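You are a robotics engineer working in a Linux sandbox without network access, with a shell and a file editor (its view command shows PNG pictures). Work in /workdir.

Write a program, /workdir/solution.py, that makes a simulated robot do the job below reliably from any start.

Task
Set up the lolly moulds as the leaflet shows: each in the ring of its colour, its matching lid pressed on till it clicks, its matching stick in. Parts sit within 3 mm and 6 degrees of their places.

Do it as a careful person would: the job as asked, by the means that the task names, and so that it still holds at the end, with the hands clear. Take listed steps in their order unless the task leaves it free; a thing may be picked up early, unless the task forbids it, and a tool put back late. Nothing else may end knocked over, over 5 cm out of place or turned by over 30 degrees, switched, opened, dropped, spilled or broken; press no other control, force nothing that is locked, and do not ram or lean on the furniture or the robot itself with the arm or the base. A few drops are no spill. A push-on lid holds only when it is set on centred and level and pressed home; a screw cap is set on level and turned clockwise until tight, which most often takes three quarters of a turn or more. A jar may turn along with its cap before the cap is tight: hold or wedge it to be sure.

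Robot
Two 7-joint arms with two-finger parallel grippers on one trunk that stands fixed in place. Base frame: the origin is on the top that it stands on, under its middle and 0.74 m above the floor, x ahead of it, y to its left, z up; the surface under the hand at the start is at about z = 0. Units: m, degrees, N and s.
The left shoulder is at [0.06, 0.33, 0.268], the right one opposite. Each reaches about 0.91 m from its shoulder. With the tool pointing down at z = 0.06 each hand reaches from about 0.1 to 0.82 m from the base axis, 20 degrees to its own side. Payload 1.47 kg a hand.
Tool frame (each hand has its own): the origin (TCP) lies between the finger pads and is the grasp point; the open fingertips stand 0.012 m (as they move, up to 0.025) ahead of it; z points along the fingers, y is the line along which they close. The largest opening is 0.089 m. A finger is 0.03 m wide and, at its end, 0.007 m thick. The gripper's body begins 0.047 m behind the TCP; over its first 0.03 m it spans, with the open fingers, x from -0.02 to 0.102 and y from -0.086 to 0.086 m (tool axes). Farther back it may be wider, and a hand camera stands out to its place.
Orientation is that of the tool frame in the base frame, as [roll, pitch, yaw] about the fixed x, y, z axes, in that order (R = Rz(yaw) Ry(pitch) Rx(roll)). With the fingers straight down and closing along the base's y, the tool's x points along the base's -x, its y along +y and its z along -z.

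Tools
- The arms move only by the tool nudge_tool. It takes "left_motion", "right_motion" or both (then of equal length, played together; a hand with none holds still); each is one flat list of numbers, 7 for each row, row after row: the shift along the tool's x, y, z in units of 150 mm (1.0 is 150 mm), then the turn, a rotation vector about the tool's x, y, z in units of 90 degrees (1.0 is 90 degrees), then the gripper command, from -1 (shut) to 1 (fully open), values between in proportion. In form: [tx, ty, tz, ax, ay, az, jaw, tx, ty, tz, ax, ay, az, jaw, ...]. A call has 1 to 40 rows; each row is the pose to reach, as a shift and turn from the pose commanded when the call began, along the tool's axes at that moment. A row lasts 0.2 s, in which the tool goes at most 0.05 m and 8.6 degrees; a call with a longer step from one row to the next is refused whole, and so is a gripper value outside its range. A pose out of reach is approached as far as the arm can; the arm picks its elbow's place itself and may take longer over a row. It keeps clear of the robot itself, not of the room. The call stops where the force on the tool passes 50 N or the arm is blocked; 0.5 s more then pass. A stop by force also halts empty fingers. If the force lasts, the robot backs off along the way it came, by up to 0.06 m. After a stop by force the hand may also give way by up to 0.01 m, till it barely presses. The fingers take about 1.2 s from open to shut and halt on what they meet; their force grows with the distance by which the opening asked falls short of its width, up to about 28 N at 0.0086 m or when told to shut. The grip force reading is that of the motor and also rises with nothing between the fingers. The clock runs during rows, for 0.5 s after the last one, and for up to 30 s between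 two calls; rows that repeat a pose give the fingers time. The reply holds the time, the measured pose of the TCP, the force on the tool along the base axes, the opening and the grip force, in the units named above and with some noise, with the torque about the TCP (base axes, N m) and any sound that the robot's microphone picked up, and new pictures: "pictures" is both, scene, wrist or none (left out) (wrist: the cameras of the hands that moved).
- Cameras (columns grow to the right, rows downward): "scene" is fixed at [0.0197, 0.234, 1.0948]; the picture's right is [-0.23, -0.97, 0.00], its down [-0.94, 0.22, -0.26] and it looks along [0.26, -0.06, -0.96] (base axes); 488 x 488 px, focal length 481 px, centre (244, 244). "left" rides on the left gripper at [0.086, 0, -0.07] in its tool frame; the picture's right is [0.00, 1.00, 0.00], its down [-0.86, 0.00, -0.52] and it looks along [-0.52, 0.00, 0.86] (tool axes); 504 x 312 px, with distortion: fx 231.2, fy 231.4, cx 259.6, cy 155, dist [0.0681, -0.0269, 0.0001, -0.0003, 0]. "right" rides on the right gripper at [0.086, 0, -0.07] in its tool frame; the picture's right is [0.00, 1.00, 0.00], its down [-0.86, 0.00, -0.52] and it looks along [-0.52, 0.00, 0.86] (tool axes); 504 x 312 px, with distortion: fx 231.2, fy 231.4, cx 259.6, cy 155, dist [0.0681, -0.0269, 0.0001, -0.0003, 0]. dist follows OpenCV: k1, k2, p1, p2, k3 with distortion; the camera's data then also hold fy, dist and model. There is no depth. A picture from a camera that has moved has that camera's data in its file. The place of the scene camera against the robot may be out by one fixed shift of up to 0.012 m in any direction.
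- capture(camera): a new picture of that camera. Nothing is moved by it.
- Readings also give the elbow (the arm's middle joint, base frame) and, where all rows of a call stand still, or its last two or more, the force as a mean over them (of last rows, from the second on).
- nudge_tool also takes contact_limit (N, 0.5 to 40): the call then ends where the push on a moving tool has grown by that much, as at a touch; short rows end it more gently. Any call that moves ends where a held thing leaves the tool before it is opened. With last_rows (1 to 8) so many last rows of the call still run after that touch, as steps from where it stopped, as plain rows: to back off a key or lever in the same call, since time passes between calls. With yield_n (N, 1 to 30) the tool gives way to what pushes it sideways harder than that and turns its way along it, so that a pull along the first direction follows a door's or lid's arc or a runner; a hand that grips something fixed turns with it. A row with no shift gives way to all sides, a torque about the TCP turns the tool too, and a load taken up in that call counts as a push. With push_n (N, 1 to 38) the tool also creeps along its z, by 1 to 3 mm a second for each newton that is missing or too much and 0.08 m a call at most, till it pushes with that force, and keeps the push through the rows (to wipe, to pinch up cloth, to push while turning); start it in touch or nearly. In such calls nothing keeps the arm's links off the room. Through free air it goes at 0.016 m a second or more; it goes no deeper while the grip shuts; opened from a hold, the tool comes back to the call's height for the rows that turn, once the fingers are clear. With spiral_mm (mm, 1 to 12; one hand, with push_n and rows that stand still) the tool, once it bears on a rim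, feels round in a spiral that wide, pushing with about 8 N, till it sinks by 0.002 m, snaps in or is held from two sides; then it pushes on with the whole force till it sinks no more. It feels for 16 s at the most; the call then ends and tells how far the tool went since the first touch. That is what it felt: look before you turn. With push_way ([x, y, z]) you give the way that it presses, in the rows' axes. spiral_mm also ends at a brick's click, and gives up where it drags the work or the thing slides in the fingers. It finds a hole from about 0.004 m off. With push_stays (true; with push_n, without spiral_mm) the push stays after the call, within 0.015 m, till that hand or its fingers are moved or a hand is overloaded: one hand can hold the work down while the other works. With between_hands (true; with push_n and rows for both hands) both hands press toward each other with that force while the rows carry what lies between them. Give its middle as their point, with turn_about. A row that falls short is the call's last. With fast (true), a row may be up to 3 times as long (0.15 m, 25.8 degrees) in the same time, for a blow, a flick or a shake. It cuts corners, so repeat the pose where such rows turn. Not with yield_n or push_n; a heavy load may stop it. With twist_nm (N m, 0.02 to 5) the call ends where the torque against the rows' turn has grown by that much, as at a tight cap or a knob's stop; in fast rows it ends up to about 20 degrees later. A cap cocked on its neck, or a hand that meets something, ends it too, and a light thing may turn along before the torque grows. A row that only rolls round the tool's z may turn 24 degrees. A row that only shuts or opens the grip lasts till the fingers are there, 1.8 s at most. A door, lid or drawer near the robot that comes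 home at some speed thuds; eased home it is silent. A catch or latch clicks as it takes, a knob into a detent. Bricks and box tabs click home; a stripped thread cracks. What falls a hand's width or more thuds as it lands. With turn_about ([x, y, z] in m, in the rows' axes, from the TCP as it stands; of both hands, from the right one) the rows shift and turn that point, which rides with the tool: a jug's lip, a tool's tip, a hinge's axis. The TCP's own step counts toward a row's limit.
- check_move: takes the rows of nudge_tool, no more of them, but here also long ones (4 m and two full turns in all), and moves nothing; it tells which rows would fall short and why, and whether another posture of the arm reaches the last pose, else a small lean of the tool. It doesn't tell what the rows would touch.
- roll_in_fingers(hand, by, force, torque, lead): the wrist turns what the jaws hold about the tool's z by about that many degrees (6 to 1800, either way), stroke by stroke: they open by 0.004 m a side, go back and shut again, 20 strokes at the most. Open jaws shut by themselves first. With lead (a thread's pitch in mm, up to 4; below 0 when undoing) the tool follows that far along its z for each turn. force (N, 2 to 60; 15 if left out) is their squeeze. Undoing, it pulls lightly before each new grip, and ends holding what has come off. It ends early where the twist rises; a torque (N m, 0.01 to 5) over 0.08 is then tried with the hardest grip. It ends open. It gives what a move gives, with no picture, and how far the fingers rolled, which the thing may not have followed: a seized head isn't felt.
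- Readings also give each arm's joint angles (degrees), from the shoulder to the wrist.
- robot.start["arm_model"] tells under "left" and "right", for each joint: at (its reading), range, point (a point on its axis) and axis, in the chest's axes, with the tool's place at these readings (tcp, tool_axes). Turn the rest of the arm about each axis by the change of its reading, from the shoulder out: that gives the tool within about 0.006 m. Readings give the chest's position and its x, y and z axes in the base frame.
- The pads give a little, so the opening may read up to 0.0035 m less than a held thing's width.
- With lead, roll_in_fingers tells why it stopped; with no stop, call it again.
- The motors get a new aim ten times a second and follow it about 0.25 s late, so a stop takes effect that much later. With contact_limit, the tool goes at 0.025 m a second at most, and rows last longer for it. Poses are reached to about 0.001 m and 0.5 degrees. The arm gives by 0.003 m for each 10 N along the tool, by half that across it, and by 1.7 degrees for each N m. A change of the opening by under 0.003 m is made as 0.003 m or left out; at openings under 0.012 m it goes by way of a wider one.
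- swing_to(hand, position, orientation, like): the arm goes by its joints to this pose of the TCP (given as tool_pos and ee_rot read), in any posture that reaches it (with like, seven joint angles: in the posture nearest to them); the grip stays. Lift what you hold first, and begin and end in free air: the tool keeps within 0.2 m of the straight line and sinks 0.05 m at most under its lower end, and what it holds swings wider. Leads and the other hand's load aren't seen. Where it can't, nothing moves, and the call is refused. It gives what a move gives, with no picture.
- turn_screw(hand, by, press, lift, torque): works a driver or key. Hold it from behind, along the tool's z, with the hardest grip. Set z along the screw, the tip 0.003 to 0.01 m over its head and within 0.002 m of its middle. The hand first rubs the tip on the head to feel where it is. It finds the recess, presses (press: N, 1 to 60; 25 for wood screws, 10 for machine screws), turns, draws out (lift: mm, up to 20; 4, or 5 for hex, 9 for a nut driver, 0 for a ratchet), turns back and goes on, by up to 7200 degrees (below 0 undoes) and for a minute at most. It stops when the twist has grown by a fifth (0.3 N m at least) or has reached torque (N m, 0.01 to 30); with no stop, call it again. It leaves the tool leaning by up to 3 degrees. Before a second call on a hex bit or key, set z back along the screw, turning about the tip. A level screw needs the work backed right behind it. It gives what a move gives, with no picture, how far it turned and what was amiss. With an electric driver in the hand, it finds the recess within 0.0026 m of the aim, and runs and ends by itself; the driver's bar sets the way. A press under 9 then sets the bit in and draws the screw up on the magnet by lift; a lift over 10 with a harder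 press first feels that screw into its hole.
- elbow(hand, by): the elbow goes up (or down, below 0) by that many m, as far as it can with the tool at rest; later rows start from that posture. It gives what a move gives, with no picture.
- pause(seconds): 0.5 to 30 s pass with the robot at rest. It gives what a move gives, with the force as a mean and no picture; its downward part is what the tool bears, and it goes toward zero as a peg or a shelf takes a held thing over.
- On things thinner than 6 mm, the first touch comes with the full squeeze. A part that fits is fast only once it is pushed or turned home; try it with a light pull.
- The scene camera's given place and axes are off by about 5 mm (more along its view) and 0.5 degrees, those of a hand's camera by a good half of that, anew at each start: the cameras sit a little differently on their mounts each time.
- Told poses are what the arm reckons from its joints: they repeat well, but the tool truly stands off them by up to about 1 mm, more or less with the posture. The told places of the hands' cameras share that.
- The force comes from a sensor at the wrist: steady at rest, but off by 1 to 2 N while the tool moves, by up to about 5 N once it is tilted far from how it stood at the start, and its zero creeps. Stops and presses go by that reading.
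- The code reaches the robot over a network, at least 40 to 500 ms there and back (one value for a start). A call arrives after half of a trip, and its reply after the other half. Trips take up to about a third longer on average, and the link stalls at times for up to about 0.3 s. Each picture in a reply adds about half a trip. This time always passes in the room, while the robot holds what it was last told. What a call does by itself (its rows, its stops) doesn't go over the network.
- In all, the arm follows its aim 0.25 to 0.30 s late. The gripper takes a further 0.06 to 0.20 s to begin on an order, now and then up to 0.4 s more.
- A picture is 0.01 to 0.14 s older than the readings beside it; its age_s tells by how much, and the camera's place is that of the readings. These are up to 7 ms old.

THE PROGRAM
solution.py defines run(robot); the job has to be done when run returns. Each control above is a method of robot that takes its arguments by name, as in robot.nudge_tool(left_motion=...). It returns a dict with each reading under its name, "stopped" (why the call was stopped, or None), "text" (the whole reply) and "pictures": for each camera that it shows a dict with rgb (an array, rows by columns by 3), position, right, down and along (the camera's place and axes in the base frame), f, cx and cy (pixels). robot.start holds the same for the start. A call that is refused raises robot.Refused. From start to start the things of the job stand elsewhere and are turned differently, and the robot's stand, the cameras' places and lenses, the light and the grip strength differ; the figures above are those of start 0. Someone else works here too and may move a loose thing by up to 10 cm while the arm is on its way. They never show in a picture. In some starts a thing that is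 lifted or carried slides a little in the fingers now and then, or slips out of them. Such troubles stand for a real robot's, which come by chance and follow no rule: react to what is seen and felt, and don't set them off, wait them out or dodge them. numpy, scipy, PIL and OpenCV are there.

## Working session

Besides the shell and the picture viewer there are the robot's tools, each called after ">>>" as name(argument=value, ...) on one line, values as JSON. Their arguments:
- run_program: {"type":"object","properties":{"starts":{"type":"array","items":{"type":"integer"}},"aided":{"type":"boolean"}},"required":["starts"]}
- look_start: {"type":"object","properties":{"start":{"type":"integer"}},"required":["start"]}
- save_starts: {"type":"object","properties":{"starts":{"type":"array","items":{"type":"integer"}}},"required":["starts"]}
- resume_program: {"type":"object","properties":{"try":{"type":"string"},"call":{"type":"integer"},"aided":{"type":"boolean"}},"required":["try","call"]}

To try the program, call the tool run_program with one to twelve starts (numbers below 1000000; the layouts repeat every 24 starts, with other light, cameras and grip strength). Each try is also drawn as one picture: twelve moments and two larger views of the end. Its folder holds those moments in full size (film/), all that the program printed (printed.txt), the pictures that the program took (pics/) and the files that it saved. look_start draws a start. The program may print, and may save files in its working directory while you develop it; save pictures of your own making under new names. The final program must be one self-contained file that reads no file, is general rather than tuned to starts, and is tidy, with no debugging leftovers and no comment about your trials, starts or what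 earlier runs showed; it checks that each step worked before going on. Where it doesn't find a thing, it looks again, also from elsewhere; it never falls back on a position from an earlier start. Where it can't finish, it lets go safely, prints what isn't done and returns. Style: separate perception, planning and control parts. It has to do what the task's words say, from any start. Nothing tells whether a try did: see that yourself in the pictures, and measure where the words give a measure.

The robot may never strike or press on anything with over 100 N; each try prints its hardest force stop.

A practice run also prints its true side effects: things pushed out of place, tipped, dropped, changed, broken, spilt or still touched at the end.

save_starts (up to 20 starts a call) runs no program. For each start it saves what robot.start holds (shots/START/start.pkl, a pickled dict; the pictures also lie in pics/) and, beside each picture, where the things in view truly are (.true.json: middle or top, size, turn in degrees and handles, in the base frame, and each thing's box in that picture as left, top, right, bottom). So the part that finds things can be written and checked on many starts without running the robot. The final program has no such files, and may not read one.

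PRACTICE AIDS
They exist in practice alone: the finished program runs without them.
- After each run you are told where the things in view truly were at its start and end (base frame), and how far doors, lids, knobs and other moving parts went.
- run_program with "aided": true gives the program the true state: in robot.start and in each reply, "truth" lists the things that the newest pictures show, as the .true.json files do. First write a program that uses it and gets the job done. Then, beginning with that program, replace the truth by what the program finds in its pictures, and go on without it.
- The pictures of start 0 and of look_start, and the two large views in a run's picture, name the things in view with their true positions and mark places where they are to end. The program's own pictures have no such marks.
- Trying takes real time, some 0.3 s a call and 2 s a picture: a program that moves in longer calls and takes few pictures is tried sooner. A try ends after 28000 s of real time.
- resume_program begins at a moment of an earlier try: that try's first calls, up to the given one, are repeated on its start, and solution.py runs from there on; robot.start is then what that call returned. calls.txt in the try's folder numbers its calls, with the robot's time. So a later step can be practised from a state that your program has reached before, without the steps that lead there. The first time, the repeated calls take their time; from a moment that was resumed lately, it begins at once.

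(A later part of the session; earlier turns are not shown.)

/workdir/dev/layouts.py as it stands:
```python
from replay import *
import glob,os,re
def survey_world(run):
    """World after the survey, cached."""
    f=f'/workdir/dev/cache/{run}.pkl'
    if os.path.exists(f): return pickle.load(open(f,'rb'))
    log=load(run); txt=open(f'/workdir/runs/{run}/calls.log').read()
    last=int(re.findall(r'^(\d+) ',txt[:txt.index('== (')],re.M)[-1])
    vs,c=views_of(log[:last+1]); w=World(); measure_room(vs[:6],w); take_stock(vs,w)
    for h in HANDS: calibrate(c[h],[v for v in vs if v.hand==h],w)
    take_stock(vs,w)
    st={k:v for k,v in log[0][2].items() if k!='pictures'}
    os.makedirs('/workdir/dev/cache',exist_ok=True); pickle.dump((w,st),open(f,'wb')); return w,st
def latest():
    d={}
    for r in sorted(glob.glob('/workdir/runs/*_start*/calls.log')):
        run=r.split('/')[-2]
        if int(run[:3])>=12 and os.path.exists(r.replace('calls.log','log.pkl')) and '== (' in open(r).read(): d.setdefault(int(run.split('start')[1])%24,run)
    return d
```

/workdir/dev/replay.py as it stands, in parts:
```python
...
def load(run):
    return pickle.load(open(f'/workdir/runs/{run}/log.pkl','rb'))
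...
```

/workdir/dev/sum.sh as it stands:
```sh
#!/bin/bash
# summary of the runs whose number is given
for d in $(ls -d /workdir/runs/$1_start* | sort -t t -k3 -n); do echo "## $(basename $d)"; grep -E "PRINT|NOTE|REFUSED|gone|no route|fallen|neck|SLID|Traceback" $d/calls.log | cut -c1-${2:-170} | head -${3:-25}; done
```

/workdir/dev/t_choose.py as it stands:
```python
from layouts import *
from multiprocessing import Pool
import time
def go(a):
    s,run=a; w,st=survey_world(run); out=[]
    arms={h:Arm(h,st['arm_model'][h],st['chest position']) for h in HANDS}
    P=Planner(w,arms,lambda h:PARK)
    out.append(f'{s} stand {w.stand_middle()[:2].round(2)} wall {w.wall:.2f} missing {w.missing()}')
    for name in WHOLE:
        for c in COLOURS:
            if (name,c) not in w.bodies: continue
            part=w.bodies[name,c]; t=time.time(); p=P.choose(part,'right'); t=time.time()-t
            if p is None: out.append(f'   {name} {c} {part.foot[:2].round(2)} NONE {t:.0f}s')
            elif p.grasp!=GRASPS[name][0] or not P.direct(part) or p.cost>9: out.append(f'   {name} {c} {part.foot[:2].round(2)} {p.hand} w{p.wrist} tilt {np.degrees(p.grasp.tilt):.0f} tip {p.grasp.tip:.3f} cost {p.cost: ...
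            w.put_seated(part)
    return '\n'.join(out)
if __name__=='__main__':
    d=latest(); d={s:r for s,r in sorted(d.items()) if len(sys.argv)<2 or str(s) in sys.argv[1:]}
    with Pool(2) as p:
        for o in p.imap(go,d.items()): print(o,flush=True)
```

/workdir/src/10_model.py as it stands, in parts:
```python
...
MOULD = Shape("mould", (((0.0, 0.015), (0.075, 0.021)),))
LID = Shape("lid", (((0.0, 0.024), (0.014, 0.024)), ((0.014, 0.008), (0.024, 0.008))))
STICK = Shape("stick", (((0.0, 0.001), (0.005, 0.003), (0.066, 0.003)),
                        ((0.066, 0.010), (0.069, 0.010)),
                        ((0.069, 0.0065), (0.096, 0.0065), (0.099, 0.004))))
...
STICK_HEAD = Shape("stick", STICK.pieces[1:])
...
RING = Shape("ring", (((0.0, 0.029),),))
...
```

```bash
cd /workdir/dev && python3 - <<'E'
s=open('layouts.py').read()
s=s.replace("    if os.path.exists(f): return pickle.load(open(f,'rb'))","""    if os.path.exists(f):
        w,st=pickle.load(open(f,'rb'))
        for b in w.bodies.values(): b.shape=next(x for x in (RING,MOULD,LID,STICK,STICK_HEAD) if x==b.shape)
        return w,st""")
open('layouts.py','w').write(s)
E
(timeout 1500 python3 t_choose.py > choose.txt 2>&1 &) ; sleep 420; cat choose.txt
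```

```text
2 stand [ 0.26 -0.  ] wall -0.66 missing []
   lid yellow [ 0.56 -0.03] left w0 tilt -12 tip 0.016 cost 1.8 direct False 8s
   lid blue [0.09 0.  ] right w0 tilt 35 tip 0.019 cost 5.4 direct False 6s
3 stand [0.26 0.09] wall -0.55 missing []
   mould yellow [0.15 0.23] left w1 tilt 0 tip 0.056 cost 11.3 direct True 1s
4 stand [ 0.19 -0.1 ] wall -0.76 missing []
   mould blue [0.2  0.22] right w0 tilt 0 tip 0.056 cost 9.7 direct True 1s
   lid green [ 0.01 -0.2 ] right w1 tilt 0 tip 0.015 cost 11.1 direct True 1s
5 stand [0.21 0.17] wall -0.50 missing []
   lid red [ 0.13 -0.06] left w1 tilt 0 tip 0.015 cost 9.1 direct True 2s
   lid green [ 0.18 -0.2 ] left w0 tilt 0 tip 0.015 cost 10.3 direct True 1s
6 stand [ 0.2  -0.02] wall -0.66 missing []
8 stand [ 0.18 -0.03] wall -0.76 missing []
   lid purple [ 0.12 -0.21] right w1 tilt 0 tip 0.015 cost 10.6 direct True 1s
9 stand [ 0.19 -0.11] wall -0.85 missing []
10 stand [0.25 0.18] wall -0.46 missing []
11 stand [ 0.26 -0.09] wall -0.76 missing []
   lid yellow [ 0.14 -0.41] right w0 tilt -35 tip 0.019 cost 4.1 direct False 6s
12 stand [0.26 0.09] wall -0.56 missing []
   mould purple [0.07 0.19] left w1 tilt 0 tip 0.056 cost 9.7 direct True 1s
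13 stand [ 0.25 -0.04] wall -0.67 missing []
   mould purple [0.07 0.2 ] left w0 tilt 20 tip 0.056 cost 6.6 direct True 2s
   lid orange [ 0.08 -0.21] right w0 tilt -35 tip 0.019 cost 3.9 direct False 7s
14 stand [0.27 0.19] wall -0.47 missing []
15 stand [0.4  0.03] wall -0.65 missing []
16 stand [ 0.26 -0.23] wall -0.86 missing []
   lid green [ 0.09 -0.23] right w0 tilt -35 tip 0.019 cost 4.2 direct False 7s
   lid blue [ 0.15 -0.42] right w0 tilt -35 tip 0.019 cost 3.8 direct True 7s
17 stand [0.16 0.12] wall -0.56 missing []
   mould blue [0.18 0.33] right w0 tilt 20 tip 0.056 cost 4.3 direct True 1s
   lid purple [ 0.05 -0.16] right w-1 tilt 0 tip 0.015 cost 10.9 direct True 1s
18 stand [0.26 0.16] wall -0.51 missing []
   mould green [0.48 0.17] right w0 tilt 20 tip 0.056 cost 3.0 direct True 1s
   lid red [ 0.11 -0.16] left w0 tilt -22 tip 0.017 cost 3.1 direct False 10s
19 stand [ 0.27 -0.01] wall -0.65 missing []
   lid red [ 0.11 -0.22] left w0 tilt -35 tip 0.019 cost 3.9 direct False 8s
   lid yellow [ 0.13 -0.43] right w0 tilt -35 tip 0.019 cost 3.9 direct False 7s
20 stand [0.38 0.16] wall -0.56 missing []
   mould green [0.16 0.37] left w0 tilt 20 tip 0.056 cost 8.2 direct True 1s
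21 stand [0.2  0.09] wall -0.56 missing []
   lid red [0.54 0.03] left w0 tilt -12 tip 0.016 cost 1.9 direct False 7s
22 stand [0.26 0.14] wall -0.51 missing []
   mould green [0.12 0.23] left w0 tilt 20 tip 0.056 cost 6.7 direct True 1s
23 stand [ 0.31 -0.13] wall -0.81 missing []
   lid red [ 0.08 -0.44] right w0 tilt -35 tip 0.019 cost 4.2 direct False 7s
   lid yellow [ 0.41 -0.34] right w0 tilt -12 tip 0.016 cost 2.2 direct False 7s
   lid green [ 0.05 -0.22] right w0 tilt -35 tip 0.019 cost 4.4 direct False 7s
```

>>> run_program(starts=[4,5,13,16,17,19,20,22,23,0,1,7], aided=true)

```text
start 4: the program ran to its end; ended at 589 s after 380 calls; force stops 0; side effects: none; picture: runs/018_start4/film.png
truly, at the start (base frame, m): lolly stand middle [0.188, -0.104, 0.021], turned -61.0 degrees; red lolly mould middle [0.266, 0.133, 0.038], turned 152.0 degrees; red lolly stick middle [0.47, -0.265, 0.064], turned -93.0 degrees; orange lolly mould middle [0.48, 0.188, 0.038], turned -125.0 degrees; orange lolly stick middle [0.477, -0.151, 0.064], turned -93.0 degrees; yellow lolly mould middle [0.484, 0.065, 0.038], turned 67.0 degrees; yellow lolly stick middle [0.468, -0.303, 0.064], turned -93.0 degrees; green lolly mould middle [0.152, 0.12, 0.038], turned -86.0 degrees; green lolly stick middle [0.466, -0.341, 0.064], turned -93.0 degrees; blue lolly mould middle [0.195, 0.229, 0.038], turned 170.0 degrees; blue lolly stick middle [0.475, -0.189, 0.064], turned -93.0 degrees; purple lolly mould middle [0.401, 0.256, 0.038], turned -92.0 degrees; purple lolly stick middle [0.473, -0.227, 0.064], turned -93.0 degrees; orange mould lid middle [0.249, -0.509, 0.012], turned 22.0 degrees; yellow mould lid middle [0.309, -0.399, 0.012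], turned -105.0 degrees; green mould lid middle [0.014, -0.204, 0.012], turned 112.0 degrees
truly, at the end (base frame, m): lolly stand middle [0.188, -0.104, 0.021], turned -61.0 degrees; red lolly mould middle [0.185, -0.027, 0.044], turned -162.0 degrees; red lolly stick middle [0.185, -0.027, 0.079], turned -78.0 degrees; orange lolly mould middle [0.218, -0.087, 0.044], turned -154.0 degrees; orange lolly stick middle [0.218, -0.087, 0.079], turned -33.0 degrees; yellow lolly mould middle [0.251, -0.147, 0.044], turned 66.0 degrees; yellow lolly stick middle [0.252, -0.146, 0.079], turned -33.0 degrees; green lolly mould middle [0.125, -0.06, 0.044], turned -86.0 degrees; green lolly stick middle [0.125, -0.061, 0.079], turned -49.0 degrees; blue lolly mould middle [0.159, -0.121, 0.044], turned 110.0 degrees; blue lolly stick middle [0.159, -0.121, 0.079], turned 20.0 degrees; purple lolly mould middle [0.191, -0.181, 0.044], turned -122.0 degrees; purple lolly stick middle [0.191, -0.181, 0.079], turned -63.0 degrees; red mould lid middle [0.185, -0.027, 0.083], turned 49.0 degrees; orange mould lid middle [0.218, -0.087, 0.083], turned 82.0 degrees; yellow mould lid middle [0.251, -0.147, 0.083], turned -61.0 degrees
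1 lines; last: All six moulds are set up.

start 5: the program ran to its end; ended at 591 s after 408 calls; force stops 0; side effects: none; picture: runs/018_start5/film.png
truly, at the start (base frame, m): lolly stand middle [0.209, 0.167, 0.021], turned -15.0 degrees; red lolly mould middle [0.368, 0.322, 0.038], turned -137.0 degrees; red lolly stick middle [0.395, -0.069, 0.064], turned -90.0 degrees; orange lolly mould middle [0.175, 0.419, 0.038], turned -76.0 degrees; orange lolly stick middle [0.395, 0.045, 0.064], turned -90.0 degrees; yellow lolly mould middle [0.343, 0.564, 0.038], turned 36.0 degrees; yellow lolly stick middle [0.395, -0.107, 0.064], turned -90.0 degrees; green lolly mould middle [0.255, 0.306, 0.038], turned 17.0 degrees; green lolly stick middle [0.395, -0.145, 0.064], turned -90.0 degrees; blue lolly mould middle [0.384, 0.241, 0.038], turned 78.0 degrees; blue lolly stick middle [0.395, 0.007, 0.064], turned -90.0 degrees; purple lolly mould middle [0.092, 0.501, 0.038], turned 42.0 degrees; purple lolly stick middle [0.395, -0.031, 0.064], turned -90.0 degrees; red mould lid middle [0.135, -0.056, 0.012], turned 152.0 degrees; orange mould lid middle [0.323, -0.226, 0.012], turned -150.0 degrees; yellow mould lid middle [0.38, 0.123, 0.012], turned 60.0 degrees
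truly, at the end (base frame, m): lolly stand middle [0.209, 0.167, 0.021], turned -15.0 degrees; red lolly mould middle [0.153, 0.216, 0.044], turned 58.0 degrees; red lolly stick middle [0.152, 0.216, 0.079], turned -180.0 degrees; orange lolly mould middle [0.219, 0.199, 0.044], turned 150.0 degrees; orange lolly stick middle [0.219, 0.2, 0.079], turned -45.0 degrees; yellow lolly mould middle [0.284, 0.182, 0.044], turned -56.0 degrees; yellow lolly stick middle [0.284, 0.181, 0.079], turned -74.0 degrees; green lolly mould middle [0.134, 0.151, 0.044], turned -118.0 degrees; green lolly stick middle [0.133, 0.151, 0.079], turned -150.0 degrees; blue lolly mould middle [0.201, 0.133, 0.044], turned 106.0 degrees; blue lolly stick middle [0.201, 0.134, 0.079], turned -45.0 degrees; purple lolly mould middle [0.266, 0.116, 0.044], turned -107.0 degrees; purple lolly stick middle [0.267, 0.116, 0.079], turned -121.0 degrees; red mould lid middle [0.153, 0.216, 0.083], turned -41.0 degrees; orange mould lid middle [0.219, 0.199, 0.083], turned -178.0 degrees; yellow mould lid middle [0.284, 0.182, 0.083], turned 58.0 degrees
2 lines; last: All six moulds are set up.

start 13: the program ran to its end; ended at 561 s after 343 calls; force stops 0; side effects: none; picture: runs/018_start13/film.png
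truly, at the start (base frame, m): lolly stand middle [0.251, -0.044, 0.021], turned -89.0 degrees; red lolly mould middle [0.452, 0.194, 0.038], turned 138.0 degrees; red lolly stick middle [0.38, -0.271, 0.064], turned -90.0 degrees; orange lolly mould middle [0.442, 0.293, 0.038], turned 69.0 degrees; orange lolly stick middle [0.379, -0.157, 0.064], turned -90.0 degrees; yellow lolly stick middle [0.38, -0.309, 0.064], turned -90.0 degrees; green lolly mould middle [0.266, 0.433, 0.038], turned 23.0 degrees; green lolly stick middle [0.38, -0.347, 0.064], turned -90.0 degrees; blue lolly mould middle [0.349, 0.164, 0.038], turned 172.0 degrees; blue lolly stick middle [0.379, -0.195, 0.064], turned -90.0 degrees; purple lolly stick middle [0.379, -0.233, 0.064], turned -90.0 degrees; red mould lid middle [0.229, -0.461, 0.012], turned 137.0 degrees; orange mould lid middle [0.082, -0.209, 0.012], turned -111.0 degrees; yellow mould lid middle [0.525, -0.364, 0.012], turned 125.0 degrees; green mould lid middle [0.498, -0.258, 0.012], turned -111.0 degrees; blue mould lid middle [0.412, 0.008, 0.012], turned -144.0 degrees
truly, at the end (base frame, m): lolly stand middle [0.251, -0.044, 0.021], turned -89.0 degrees; red lolly mould middle [0.283, 0.025, 0.044], turned 113.0 degrees; red lolly stick middle [0.284, 0.025, 0.079], turned -90.0 degrees; orange lolly mould middle [0.285, -0.044, 0.044], turned 68.0 degrees; orange lolly stick middle [0.285, -0.043, 0.079], turned -75.0 degrees; yellow lolly mould middle [0.286, -0.111, 0.044], turned 57.0 degrees; yellow lolly stick middle [0.286, -0.11, 0.079], turned -60.0 degrees; green lolly mould middle [0.215, 0.024, 0.044], turned -66.0 degrees; green lolly stick middle [0.216, 0.024, 0.079], turned -89.0 degrees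; blue lolly mould middle [0.218, -0.044, 0.044], turned 152.0 degrees; blue lolly stick middle [0.218, -0.044, 0.079], turned -30.0 degrees; purple lolly mould middle [0.219, -0.112, 0.044], turned 32.0 degrees; purple lolly stick middle [0.218, -0.112, 0.079], turned 0.0 degrees; red mould lid middle [0.283, 0.025, 0.083], turned -103.0 degrees; orange mould lid middle [0.285, -0.044, 0.083], turned 127.0 degrees; yellow mould lid middle [0.286, -0.111, 0.083], turned 112.0 degrees
1 lines; last: All six moulds are set up.

start 16: the program ran to its end; ended at 606 s after 402 calls; force stops 0; side effects: none; picture: runs/018_start16/film.png
truly, at the start (base frame, m): lolly stand middle [0.265, -0.233, 0.021], turned -90.0 degrees; red lolly mould middle [0.347, 0.196, 0.038], turned -11.0 degrees; red lolly stick middle [0.399, -0.385, 0.064], turned -85.0 degrees; orange lolly mould middle [0.117, 0.013, 0.038], turned -161.0 degrees; orange lolly stick middle [0.389, -0.271, 0.064], turned -85.0 degrees; yellow lolly mould middle [0.383, 0.053, 0.038], turned 174.0 degrees; yellow lolly stick middle [0.403, -0.422, 0.064], turned -85.0 degrees; green lolly mould middle [0.221, -0.052, 0.038], turned -43.0 degrees; green lolly stick middle [0.406, -0.46, 0.064], turned -85.0 degrees; blue lolly mould middle [0.31, 0.014, 0.038], turned -1.0 degrees; blue lolly stick middle [0.392, -0.309, 0.064], turned -85.0 degrees; purple lolly mould middle [0.368, -0.065, 0.038], turned -39.0 degrees; purple lolly stick middle [0.396, -0.347, 0.064], turned -85.0 degrees; orange mould lid middle [0.42, -0.636, 0.012], turned -22.0 degrees; yellow mould lid middle [0.28, -0.458, 0.012], turned -92.0 degrees; green mould lid middle [0.087, -0.231, 0.012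], turned -26.0 degrees
truly, at the end (base frame, m): lolly stand middle [0.265, -0.233, 0.021], turned -90.0 degrees; red lolly mould middle [0.299, -0.165, 0.044], turned -42.0 degrees; red lolly stick middle [0.3, -0.165, 0.079], turned -26.0 degrees; orange lolly mould middle [0.299, -0.233, 0.044], turned -117.0 degrees; orange lolly stick middle [0.3, -0.233, 0.079], turned -85.0 degrees; yellow lolly mould middle [0.3, -0.301, 0.044], turned 174.0 degrees; yellow lolly stick middle [0.3, -0.301, 0.079], turned -26.0 degrees; green lolly mould middle [0.231, -0.166, 0.044], turned -44.0 degrees; green lolly stick middle [0.232, -0.166, 0.079], turned -25.0 degrees; blue lolly mould middle [0.232, -0.233, 0.044], turned -33.0 degrees; blue lolly stick middle [0.232, -0.233, 0.079], turned -55.0 degrees; purple lolly mould middle [0.232, -0.301, 0.044], turned -69.0 degrees; purple lolly stick middle [0.233, -0.302, 0.079], turned -99.0 degrees; red mould lid middle [0.299, -0.165, 0.083], turned -14.0 degrees; orange mould lid middle [0.299, -0.233, 0.083], turned 22.0 degrees; yellow mould lid middle [0.3, -0.301, 0.083], turned -31.0 degrees
1 lines; last: All six moulds are set up.

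start 17: the program ran to its end; ended at 1358 s after 737 calls; force stops 0; side effects: none; picture: runs/018_start17/film.png
truly, at the start (base frame, m): lolly stand middle [0.159, 0.124, 0.021], turned 78.0 degrees; red lolly mould middle [0.208, 0.393, 0.038], turned 179.0 degrees; red lolly stick middle [0.381, -0.119, 0.064], turned -86.0 degrees; orange lolly mould middle [0.431, 0.367, 0.038], turned -95.0 degrees; orange lolly stick middle [0.373, -0.006, 0.064], turned -86.0 degrees; yellow lolly mould middle [0.384, 0.269, 0.038], turned -5.0 degrees; yellow lolly stick middle [0.384, -0.157, 0.064], turned -86.0 degrees; green lolly mould middle [0.276, 0.424, 0.038], turned 177.0 degrees; green lolly stick middle [0.386, -0.195, 0.064], turned -86.0 degrees; blue lolly mould middle [0.178, 0.327, 0.038], turned 125.0 degrees; blue lolly stick middle [0.376, -0.044, 0.064], turned -86.0 degrees; purple lolly mould middle [0.473, 0.257, 0.038], turned -60.0 degrees; purple lolly stick middle [0.378, -0.081, 0.064], turned -86.0 degrees; red mould lid middle [0.211, -0.377, 0.012], turned 139.0 degrees; orange mould lid middle [0.555, -0.098, 0.012], turned 58.0 degrees; yellow mould lid middle [0.306, 0.257, 0.012], turned -114.0 degrees
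truly, at the end (base frame, m): lolly stand middle [0.159, 0.124, 0.021], turned 78.0 degrees; red lolly mould middle [0.111, 0.065, 0.044], turned 179.0 degrees; red lolly stick middle [0.111, 0.064, 0.079], turned -101.0 degrees; orange lolly mould middle [0.125, 0.131, 0.044], turned -110.0 degrees; orange lolly stick middle [0.126, 0.131, 0.079], turned -131.0 degrees; yellow lolly mould middle [0.139, 0.197, 0.044], turned -110.0 degrees; yellow lolly stick middle [0.14, 0.197, 0.079], turned 178.0 degrees; green lolly mould middle [0.177, 0.05, 0.044], turned 146.0 degrees; green lolly stick middle [0.178, 0.05, 0.079], turned -11.0 degrees; blue lolly mould middle [0.178, 0.327, 0.038], turned 125.0 degrees; blue lolly stick middle [0.375, -0.043, 0.064], turned -86.0 degrees; purple lolly mould middle [0.206, 0.183, 0.044], turned -128.0 degrees; purple lolly stick middle [0.206, 0.183, 0.079], turned -71.0 degrees; red mould lid middle [0.111, 0.065, 0.083], turned 6.0 degrees; orange mould lid middle [0.125, 0.131, 0.083], turned 102.0 degrees; yellow mould lid middle [0.139, 0.197, 0.083], turned 156.0 degrees
25 lines; last: Not done: blue mould, blue lid, blue stick

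start 19: the program ran to its end; ended at 661 s after 360 calls; force stops 0; side effects: none; picture: runs/018_start19/film.png
truly, at the start (base frame, m): lolly stand middle [0.272, -0.01, 0.021], turned -91.0 degrees; red lolly mould middle [0.125, 0.032, 0.038], turned 9.0 degrees; red lolly stick middle [0.397, -0.236, 0.064], turned -91.0 degrees; orange lolly mould middle [0.341, 0.34, 0.038], turned 5.0 degrees; orange lolly stick middle [0.398, -0.122, 0.064], turned -91.0 degrees; yellow lolly mould middle [0.102, 0.15, 0.038], turned 24.0 degrees; yellow lolly stick middle [0.396, -0.274, 0.064], turned -91.0 degrees; green lolly mould middle [0.412, 0.013, 0.038], turned -172.0 degrees; green lolly stick middle [0.396, -0.312, 0.064], turned -91.0 degrees; blue lolly mould middle [0.3, 0.206, 0.038], turned -35.0 degrees; blue lolly stick middle [0.398, -0.16, 0.064], turned -91.0 degrees; purple lolly mould middle [0.201, 0.215, 0.038], turned -51.0 degrees; purple lolly stick middle [0.397, -0.198, 0.064], turned -91.0 degrees; red mould lid middle [0.109, -0.224, 0.012], turned 103.0 degrees; orange mould lid middle [0.307, -0.348, 0.012], turned 103.0 degrees; yellow mould lid middle [0.132, -0.437, 0.012], turned 154.0 degrees
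truly, at the end (base frame, m): lolly stand middle [0.272, -0.01, 0.021], turned -91.0 degrees; red lolly mould middle [0.308, 0.058, 0.044], turned -21.0 degrees; red lolly stick middle [0.397, -0.236, 0.064], turned -91.0 degrees; orange lolly mould middle [0.306, -0.011, 0.044], turned -129.0 degrees; orange lolly stick middle [0.306, -0.011, 0.079], turned -91.0 degrees; yellow lolly mould middle [0.305, -0.078, 0.044], turned 96.0 degrees; yellow lolly stick middle [0.305, -0.078, 0.079], turned -90.0 degrees; green lolly mould middle [0.241, 0.059, 0.044], turned -171.0 degrees; green lolly stick middle [0.241, 0.059, 0.079], turned 2.0 degrees; blue lolly mould middle [0.238, -0.01, 0.044], turned -122.0 degrees; blue lolly stick middle [0.239, -0.01, 0.079], turned -105.0 degrees; purple lolly mould middle [0.236, -0.077, 0.044], turned -140.0 degrees; purple lolly stick middle [0.236, -0.077, 0.079], turned -91.0 degrees; red mould lid middle [0.271, 0.038, 0.066], turned 10.0 degrees; orange mould lid middle [0.306, -0.011, 0.083], turned 71.0 degrees; yellow mould lid middle [0.305, -0.078, 0.083], turned -23.0 degrees
7 lines; last: Not done: red lid, red stick

start 20: the program ran to its end; ended at 590 s after 402 calls; force stops 0; side effects: none; picture: runs/018_start20/film.png
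truly, at the start (base frame, m): lolly stand middle [0.384, 0.156, 0.021], turned 177.0 degrees; red lolly mould middle [0.076, 0.186, 0.038], turned -48.0 degrees; red lolly stick middle [0.386, -0.11, 0.064], turned -91.0 degrees; orange lolly mould middle [0.426, 0.327, 0.038], turned -175.0 degrees; orange lolly stick middle [0.389, 0.004, 0.064], turned -91.0 degrees; yellow lolly mould middle [0.449, 0.402, 0.038], turned -103.0 degrees; yellow lolly stick middle [0.385, -0.148, 0.064], turned -91.0 degrees; green lolly mould middle [0.164, 0.365, 0.038], turned -120.0 degrees; green lolly stick middle [0.384, -0.186, 0.064], turned -91.0 degrees; blue lolly mould middle [0.237, 0.398, 0.038], turned 160.0 degrees; blue lolly stick middle [0.388, -0.034, 0.064], turned -91.0 degrees; purple lolly mould middle [0.334, 0.348, 0.038], turned 141.0 degrees; purple lolly stick middle [0.387, -0.072, 0.064], turned -91.0 degrees; red mould lid middle [0.185, -0.009, 0.012], turned -172.0 degrees; orange mould lid middle [0.254, -0.293, 0.012], turned 77.0 degrees; yellow mould lid middle [0.401, -0.323, 0.012], turned -33.0 degrees
truly, at the end (base frame, m): lolly stand middle [0.384, 0.156, 0.021], turned 177.0 degrees; red lolly mould middle [0.451, 0.117, 0.044], turned 29.0 degrees; red lolly stick middle [0.45, 0.117, 0.079], turned -91.0 degrees; orange lolly mould middle [0.384, 0.122, 0.044], turned 75.0 degrees; orange lolly stick middle [0.384, 0.122, 0.079], turned -92.0 degrees; yellow lolly mould middle [0.314, 0.125, 0.044], turned -163.0 degrees; yellow lolly stick middle [0.314, 0.126, 0.079], turned -92.0 degrees; green lolly mould middle [0.454, 0.186, 0.044], turned -124.0 degrees; green lolly stick middle [0.455, 0.186, 0.079], turned -72.0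 degrees; blue lolly mould middle [0.387, 0.19, 0.044], turned 98.0 degrees; blue lolly stick middle [0.387, 0.19, 0.079], turned -92.0 degrees; purple lolly mould middle [0.319, 0.194, 0.044], turned 78.0 degrees; purple lolly stick middle [0.319, 0.194, 0.079], turned -1.0 degrees; red mould lid middle [0.451, 0.117, 0.083], turned -81.0 degrees; orange mould lid middle [0.384, 0.122, 0.083], turned 137.0 degrees; yellow mould lid middle [0.314, 0.125, 0.083], turned 69.0 degrees
4 lines; last: All six moulds are set up.

start 22: the program ran to its end; ended at 504 s after 352 calls; force stops 0; side effects: none; picture: runs/018_start22/film.png
truly, at the start (base frame, m): lolly stand middle [0.26, 0.14, 0.021], turned -90.0 degrees; red lolly mould middle [0.367, 0.295, 0.038], turned 138.0 degrees; red lolly stick middle [0.381, -0.047, 0.064], turned -90.0 degrees; orange lolly mould middle [0.203, 0.505, 0.038], turned 41.0 degrees; orange lolly stick middle [0.38, 0.067, 0.064], turned -90.0 degrees; yellow lolly mould middle [0.207, 0.43, 0.038], turned 79.0 degrees; yellow lolly stick middle [0.381, -0.085, 0.064], turned -90.0 degrees; green lolly mould middle [0.124, 0.226, 0.038], turned -93.0 degrees; green lolly stick middle [0.381, -0.123, 0.064], turned -90.0 degrees; blue lolly mould middle [0.382, 0.182, 0.038], turned -96.0 degrees; blue lolly stick middle [0.38, 0.029, 0.064], turned -90.0 degrees; purple lolly mould middle [0.275, 0.341, 0.038], turned 92.0 degrees; purple lolly stick middle [0.38, -0.009, 0.064], turned -90.0 degrees; red mould lid middle [0.057, -0.098, 0.012], turned -166.0 degrees; orange mould lid middle [0.293, -0.327, 0.012], turned -128.0 degrees; yellow mould lid middle [0.25, -0.077, 0.012], turned 82.0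 degrees
truly, at the end (base frame, m): lolly stand middle [0.26, 0.14, 0.021], turned -90.0 degrees; red lolly mould middle [0.294, 0.208, 0.044], turned 152.0 degrees; red lolly stick middle [0.294, 0.208, 0.079], turned -90.0 degrees; orange lolly mould middle [0.294, 0.139, 0.044], turned -5.0 degrees; orange lolly stick middle [0.294, 0.139, 0.079], turned -104.0 degrees; yellow lolly mould middle [0.294, 0.072, 0.044], turned 9.0 degrees; yellow lolly stick middle [0.294, 0.072, 0.079], turned -75.0 degrees; green lolly mould middle [0.227, 0.207, 0.044], turned 16.0 degrees; green lolly stick middle [0.227, 0.207, 0.079], turned -90.0 degrees; blue lolly mould middle [0.226, 0.139, 0.044], turned -65.0 degrees; blue lolly stick middle [0.227, 0.139, 0.079], turned -60.0 degrees; purple lolly mould middle [0.227, 0.072, 0.044], turned 31.0 degrees; purple lolly stick middle [0.227, 0.071, 0.079], turned -90.0 degrees; red mould lid middle [0.294, 0.208, 0.083], turned -137.0 degrees; orange mould lid middle [0.294, 0.139, 0.083], turned -82.0 degrees; yellow mould lid middle [0.294, 0.072, 0.083], turned 68.0 degrees
3 lines; last: All six moulds are set up.

start 23: the program ran to its end; ended at 647 s after 412 calls; force stops 0; side effects: none; picture: runs/018_start23/film.png
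truly, at the start (base frame, m): lolly stand middle [0.31, -0.129, 0.021], turned 178.0 degrees; red lolly mould middle [0.271, 0.09, 0.038], turned 15.0 degrees; red lolly stick middle [0.32, -0.381, 0.064], turned -91.0 degrees; orange lolly mould middle [0.029, 0.14, 0.038], turned -121.0 degrees; orange lolly stick middle [0.323, -0.267, 0.064], turned -91.0 degrees; yellow lolly mould middle [0.344, 0.021, 0.038], turned 87.0 degrees; yellow lolly stick middle [0.32, -0.419, 0.064], turned -91.0 degrees; green lolly mould middle [0.093, -0.08, 0.038], turned 79.0 degrees; green lolly stick middle [0.319, -0.457, 0.064], turned -91.0 degrees; blue lolly mould middle [0.124, 0.034, 0.038], turned -102.0 degrees; blue lolly stick middle [0.322, -0.305, 0.064], turned -91.0 degrees; purple lolly mould middle [0.282, 0.278, 0.038], turned 151.0 degrees; purple lolly stick middle [0.321, -0.343, 0.064], turned -91.0 degrees; red mould lid middle [0.081, -0.44, 0.012], turned -59.0 degrees; orange mould lid middle [0.187, -0.434, 0.012], turned -117.0 degrees; yellow mould lid middle [0.405, -0.344, 0.012], turned 79.0 degrees
truly, at the end (base frame, m): lolly stand middle [0.31, -0.129, 0.021], turned 178.0 degrees; red lolly mould middle [0.376, -0.165, 0.044], turned -41.0 degrees; red lolly stick middle [0.377, -0.166, 0.079], turned -91.0 degrees; orange lolly mould middle [0.309, -0.164, 0.044], turned -74.0 degrees; orange lolly stick middle [0.31, -0.164, 0.079], turned -76.0 degrees; yellow lolly mould middle [0.242, -0.161, 0.044], turned 88.0 degrees; yellow lolly stick middle [0.242, -0.16, 0.079], turned -92.0 degrees; green lolly mould middle [0.378, -0.097, 0.044], turned -163.0 degrees; green lolly stick middle [0.378, -0.097, 0.079], turned 59.0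 degrees; blue lolly mould middle [0.311, -0.095, 0.044], turned -147.0 degrees; blue lolly stick middle [0.311, -0.095, 0.079], turned -2.0 degrees; purple lolly mould middle [0.243, -0.093, 0.044], turned 105.0 degrees; purple lolly stick middle [0.242, -0.094, 0.079], turned -91.0 degrees; red mould lid middle [0.376, -0.165, 0.083], turned 110.0 degrees; orange mould lid middle [0.309, -0.164, 0.083], turned -26.0 degrees; yellow mould lid middle [0.242, -0.161, 0.083], turned 123.0 degrees
1 lines; last: All six moulds are set up.

start 0: the program ran to its end; ended at 541 s after 361 calls; force stops 0; side effects: none; picture: runs/018_start0/film.png
truly, at the start (base frame, m): lolly stand middle [0.26, 0.19, 0.021], turned -90.0 degrees; red lolly mould middle [0.416, 0.27, 0.038], turned 172.0 degrees; red lolly stick middle [0.395, -0.019, 0.064], turned -90.0 degrees; orange lolly mould middle [0.458, 0.464, 0.038], turned 90.0 degrees; orange lolly stick middle [0.395, 0.095, 0.064], turned -90.0 degrees; yellow lolly mould middle [0.182, 0.42, 0.038], turned 169.0 degrees; yellow lolly stick middle [0.395, -0.057, 0.064], turned -90.0 degrees; green lolly mould middle [0.469, 0.146, 0.038], turned 57.0 degrees; green lolly stick middle [0.395, -0.095, 0.064], turned -90.0 degrees; blue lolly mould middle [0.264, 0.354, 0.038], turned 23.0 degrees; blue lolly stick middle [0.395, 0.057, 0.064], turned -90.0 degrees; purple lolly mould middle [0.474, 0.35, 0.038], turned 179.0 degrees; purple lolly stick middle [0.395, 0.019, 0.064], turned -90.0 degrees; red mould lid middle [0.263, -0.275, 0.012], turned 49.0 degrees; orange mould lid middle [0.486, 0.018, 0.012], turned 37.0 degrees; yellow mould lid middle [0.151, -0.001, 0.012], turned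 118.0 degrees
truly, at the end (base frame, m): lolly stand middle [0.26, 0.19, 0.021], turned -90.0 degrees; red lolly mould middle [0.295, 0.258, 0.044], turned 171.0 degrees; red lolly stick middle [0.295, 0.257, 0.079], turned -90.0 degrees; orange lolly mould middle [0.295, 0.19, 0.044], turned 30.0 degrees; orange lolly stick middle [0.295, 0.19, 0.079], turned -104.0 degrees; yellow lolly mould middle [0.295, 0.121, 0.044], turned 21.0 degrees; yellow lolly stick middle [0.296, 0.121, 0.079], turned -90.0 degrees; green lolly mould middle [0.226, 0.258, 0.044], turned 12.0 degrees; green lolly stick middle [0.227, 0.258, 0.079], turned -59.0 degrees; blue lolly mould middle [0.227, 0.189, 0.044], turned 8.0 degrees; blue lolly stick middle [0.227, 0.189, 0.079], turned -105.0 degrees; purple lolly mould middle [0.227, 0.122, 0.044], turned 147.0 degrees; purple lolly stick middle [0.227, 0.121, 0.079], turned -90.0 degrees; red mould lid middle [0.295, 0.258, 0.083], turned 122.0 degrees; orange mould lid middle [0.295, 0.19, 0.083], turned 143.0 degrees; yellow mould lid middle [0.295, 0.121, 0.083], turned -165.0 degrees
2 lines; last: All six moulds are set up.

start 1: the program ran to its end; ended at 634 s after 386 calls; force stops 0; side effects: none; picture: runs/018_start1/film.png
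truly, at the start (base frame, m): lolly stand middle [0.176, -0.013, 0.021], turned -4.0 degrees; red lolly mould middle [0.304, 0.217, 0.038], turned -164.0 degrees; red lolly stick middle [0.395, -0.219, 0.064], turned -90.0 degrees; orange lolly mould middle [0.215, 0.121, 0.038], turned -86.0 degrees; orange lolly stick middle [0.395, -0.105, 0.064], turned -90.0 degrees; yellow lolly mould middle [0.302, 0.349, 0.038], turned 107.0 degrees; yellow lolly stick middle [0.395, -0.257, 0.064], turned -90.0 degrees; green lolly mould middle [0.455, 0.141, 0.038], turned -152.0 degrees; green lolly stick middle [0.395, -0.295, 0.064], turned -90.0 degrees; blue lolly mould middle [0.399, 0.313, 0.038], turned -153.0 degrees; blue lolly stick middle [0.395, -0.143, 0.064], turned -90.0 degrees; purple lolly mould middle [0.179, 0.233, 0.038], turned 33.0 degrees; purple lolly stick middle [0.395, -0.181, 0.064], turned -90.0 degrees; red mould lid middle [0.481, -0.135, 0.012], turned 147.0 degrees; orange mould lid middle [0.574, -0.144, 0.012], turned -39.0 degrees; yellow mould lid middle [0.368, 0.112, 0.012], turned -173.0 degrees
truly, at the end (base frame, m): lolly stand middle [0.176, -0.013, 0.021], turned -4.0 degrees; red lolly mould middle [0.11, 0.026, 0.044], turned -105.0 degrees; red lolly stick middle [0.111, 0.025, 0.079], turned 14.0 degrees; orange lolly mould middle [0.178, 0.021, 0.044], turned -147.0 degrees; orange lolly stick middle [0.178, 0.02, 0.079], turned 0.0 degrees; yellow lolly mould middle [0.247, 0.017, 0.044], turned 142.0 degrees; yellow lolly stick middle [0.247, 0.016, 0.079], turned -90.0 degrees; green lolly mould middle [0.106, -0.041, 0.044], turned 73.0 degrees; green lolly stick middle [0.106, -0.04, 0.079], turned -30.0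 degrees; blue lolly mould middle [0.174, -0.047, 0.044], turned 71.0 degrees; blue lolly stick middle [0.174, -0.047, 0.079], turned 0.0 degrees; purple lolly mould middle [0.241, -0.051, 0.044], turned 19.0 degrees; purple lolly stick middle [0.241, -0.051, 0.079], turned -30.0 degrees; red mould lid middle [0.11, 0.026, 0.083], turned 10.0 degrees; orange mould lid middle [0.178, 0.021, 0.083], turned -84.0 degrees; yellow mould lid middle [0.247, 0.017, 0.083], turned -143.0 degrees
3 lines; last: All six moulds are set up.

start 7: the program ran to its end; ended at 601 s after 359 calls; force stops 0; side effects: none; picture: runs/018_start7/film.png
truly, at the start (base frame, m): lolly stand middle [0.26, 0.19, 0.021], turned -90.0 degrees; red lolly mould middle [0.38, 0.174, 0.038], turned -168.0 degrees; red lolly stick middle [0.45, -0.039, 0.064], turned -82.0 degrees; orange lolly mould middle [0.436, 0.259, 0.038], turned 52.0 degrees; orange lolly stick middle [0.435, 0.074, 0.064], turned -82.0 degrees; yellow lolly mould middle [0.344, 0.45, 0.038], turned 149.0 degrees; yellow lolly stick middle [0.455, -0.077, 0.064], turned -82.0 degrees; green lolly mould middle [0.256, 0.46, 0.038], turned 137.0 degrees; green lolly stick middle [0.46, -0.114, 0.064], turned -82.0 degrees; blue lolly mould middle [0.238, 0.369, 0.038], turned -156.0 degrees; blue lolly stick middle [0.44, 0.036, 0.064], turned -82.0 degrees; purple lolly stick middle [0.445, -0.001, 0.064], turned -82.0 degrees; red mould lid middle [0.078, 0.194, 0.012], turned -153.0 degrees; orange mould lid middle [0.276, 0.026, 0.012], turned 103.0 degrees; yellow mould lid middle [0.139, 0.115, 0.012], turned 77.0 degrees; green mould lid middle [0.225, -0.101, 0.012], turned -118.0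 degrees
truly, at the end (base frame, m): lolly stand middle [0.26, 0.19, 0.021], turned -90.0 degrees; red lolly mould middle [0.295, 0.258, 0.044], turned -151.0 degrees; red lolly stick middle [0.295, 0.257, 0.079], turned -7.0 degrees; orange lolly mould middle [0.295, 0.19, 0.044], turned -8.0 degrees; orange lolly stick middle [0.295, 0.191, 0.079], turned -67.0 degrees; yellow lolly mould middle [0.295, 0.122, 0.044], turned 62.0 degrees; yellow lolly stick middle [0.294, 0.122, 0.079], turned -98.0 degrees; green lolly mould middle [0.226, 0.258, 0.044], turned 17.0 degrees; green lolly stick middle [0.227, 0.258, 0.079], turned -52.0 degrees; blue lolly mould middle [0.226, 0.19, 0.044], turned -80.0 degrees; blue lolly stick middle [0.226, 0.19, 0.079], turned -68.0 degrees; purple lolly mould middle [0.227, 0.122, 0.044], turned -156.0 degrees; purple lolly stick middle [0.227, 0.123, 0.079], turned -112.0 degrees; red mould lid middle [0.295, 0.258, 0.083], turned -121.0 degrees; orange mould lid middle [0.295, 0.19, 0.083], turned 14.0 degrees; yellow mould lid middle [0.295, 0.122, 0.083], turned 93.0 degrees
2 lines; last: All six moulds are set up.
```

```bash
cd /workdir && dev/sum.sh 018 200 14
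```

```text
## 018_start0
      gone ('lid', 'blue') [ 90. 105.   0.] 0.0
  PRINT blue lid: something has been moved
  PRINT All six moulds are set up.
## 018_start1
117 REFUSED swing_to it found no way there; nothing moved
122 REFUSED swing_to it found no way there; nothing moved
127 REFUSED swing_to it found no way there; nothing moved
  PRINT swing failed left [  -5.   -3.   65.  122.    1.   70. -160.] [ -37.   13.  108.  123.  -11.   75. -146.] [  -5.   -3.   65.  122.    1.   70. -160.]
      gone ('mould', 'yellow') [301. 349.   0.] 0.0
  PRINT yellow mould: something has been moved
  PRINT All six moulds are set up.
## 018_start4
  PRINT All six moulds are set up.
## 018_start5
360 REFUSED swing_to it found no way there; nothing moved
  PRINT swing failed left [101. -85. -22. 152. -25. 111. -11.] [ 114. -100.  -26.  158.  -30.  120.   -2.] [101. -85. -22. 152. -25. 111. -11.]
  PRINT All six moulds are set up.
## 018_start7
      gone ('mould', 'yellow') [345. 451.  -0.] 0.07
  PRINT yellow mould: something has been moved
  PRINT All six moulds are set up.
## 018_start13
  PRINT All six moulds are set up.
## 018_start16
  PRINT All six moulds are set up.
## 018_start17
  NOTE call 114 203.9  {'right hand out of reach, approached as far as the arm can': "row 6 (row 6: the arm would meet the robot's body; short by 0.004 m and 0.0 degrees)"}
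  PRINT blue mould: the fingers did not close on it
126 REFUSED swing_to it found no way there; nothing moved
  PRINT swing failed left [ 36. -91. -33. 158. -20. 105. -31.] [  52. -100.  -45.  156.  -29.  113.  -78.] [ 36. -91. -33. 158. -20. 105. -31.]
  NOTE call 134 240.8  {'left hand out of reach, approached as far as the arm can': "row 6 (row 6: the arm would meet the robot's body; short by 0.005 m and 0.0 degrees)"}
  PRINT blue mould: the fingers did not close on it
  NOTE call 151 272.2  {'right hand out of reach, approached as far as the arm can': "row 6 (row 6: the arm would meet the robot's body; short by 0.005 m and 0.0 degrees)"}
  PRINT blue mould: the fingers did not close on it
  NOTE call 167 302.6  {'left hand out of reach, approached as far as the arm can': "row 6 (row 6: the arm would meet the robot's body; short by 0.006 m and 0.0 degrees)"}
  PRINT blue mould: the fingers did not close on it
  NOTE call 184 333.0  {'left hand out of reach, approached as far as the arm can': "row 5 (row 5: the arm would meet the robot's body; short by 0.005 m and 0.0 degrees)"}
  PRINT blue mould: the fingers did not close on it
  NOTE call 199 367.7  {'right hand out of reach, approached as far as the arm can': "row 7 (row 7: the arm would meet the robot's body; short by 0.006 m and 0.0 degrees)"}
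  PRINT blue mould: the fingers did not close on it
## 018_start19
  PRINT swing failed left [133. -80. -33. 144. -35. 112.  13.] [150. -93. -37. 157. -41. 111.  15.] [144. -89. -37. 158. -39. 107.  11.]
      gone ('mould', 'blue') [300. 206.  -0.] 0.1
  PRINT blue mould: something has been moved
  NOTE call 183 332.1 stopped (right hand): the held thing left the tool {'heard': 'thud'}
  PRINT red lid: stopped (right hand): the held thing left the tool; the commanded pose is now the measured one
      neck [[192.0, 231.0], [194.0, 48.0], [109.0, 229.0]]
      fallen ('lid', 'red') [269.1  40.4  68.1] [-0.12  0.98  0.14] 82
      neck [[196.0, 231.0], [193.0, 49.0], [105.0, 230.0], [33.0, 171.0], [179.0, 31.0], [168.0, 184.0]]
      fallen ('lid', 'red') [269.1  40.2  68.2] [-0.12  0.98  0.14] 82
  PRINT red lid: out of reach for now
      load ('lid', 'yellow') [ 1.5 -0.5  4.8] [-1.3 -0.2  0.9] 0.91 92 SLID
  PRINT red lid: out of reach for now
  PRINT red lid: out of reach for now
  PRINT Not done: red lid, red stick
## 018_start20
  NOTE call 106 152.7  {'left hand out of reach, approached as far as the arm can': "row 3 (row 3: the arm would meet the robot's body; short by 0.006 m and 0.0 degrees)"}
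  PRINT green mould: the fingers did not close on it
  NOTE call 121 176.3  {'left hand out of reach, approached as far as the arm can': "row 2 (row 2: the arm would meet the robot's body; short by 0.005 m and 0.0 degrees)"}
  PRINT green mould: the fingers did not close on it
      gone ('lid', 'blue') [526. -64.   0.] 0.0
  PRINT blue lid: something has been moved
      load ('lid', 'yellow') [1.  0.  5.5] [-1.3  0.1  0. ] 0.99 89 SLID
  PRINT All six moulds are set up.
## 018_start22
      gone ('mould', 'green') [124. 226.  -0.] 0.0
  PRINT green mould: something has been moved
  PRINT swing failed left [107. -84. -41. 155.  -2.  87. -91.] [112. -79. -40. 154.  20.  64. -91.] [  86.  -62.  -29.  151.   43.   79. -112.]
  PRINT All six moulds are set up.
## 018_start23
      gone ('stick', 'yellow') [ 319. -420.   14.] 0.54
      gone ('stick', 'red') [ 358. -349.   14.] 0.0
  PRINT All six moulds are set up.
```

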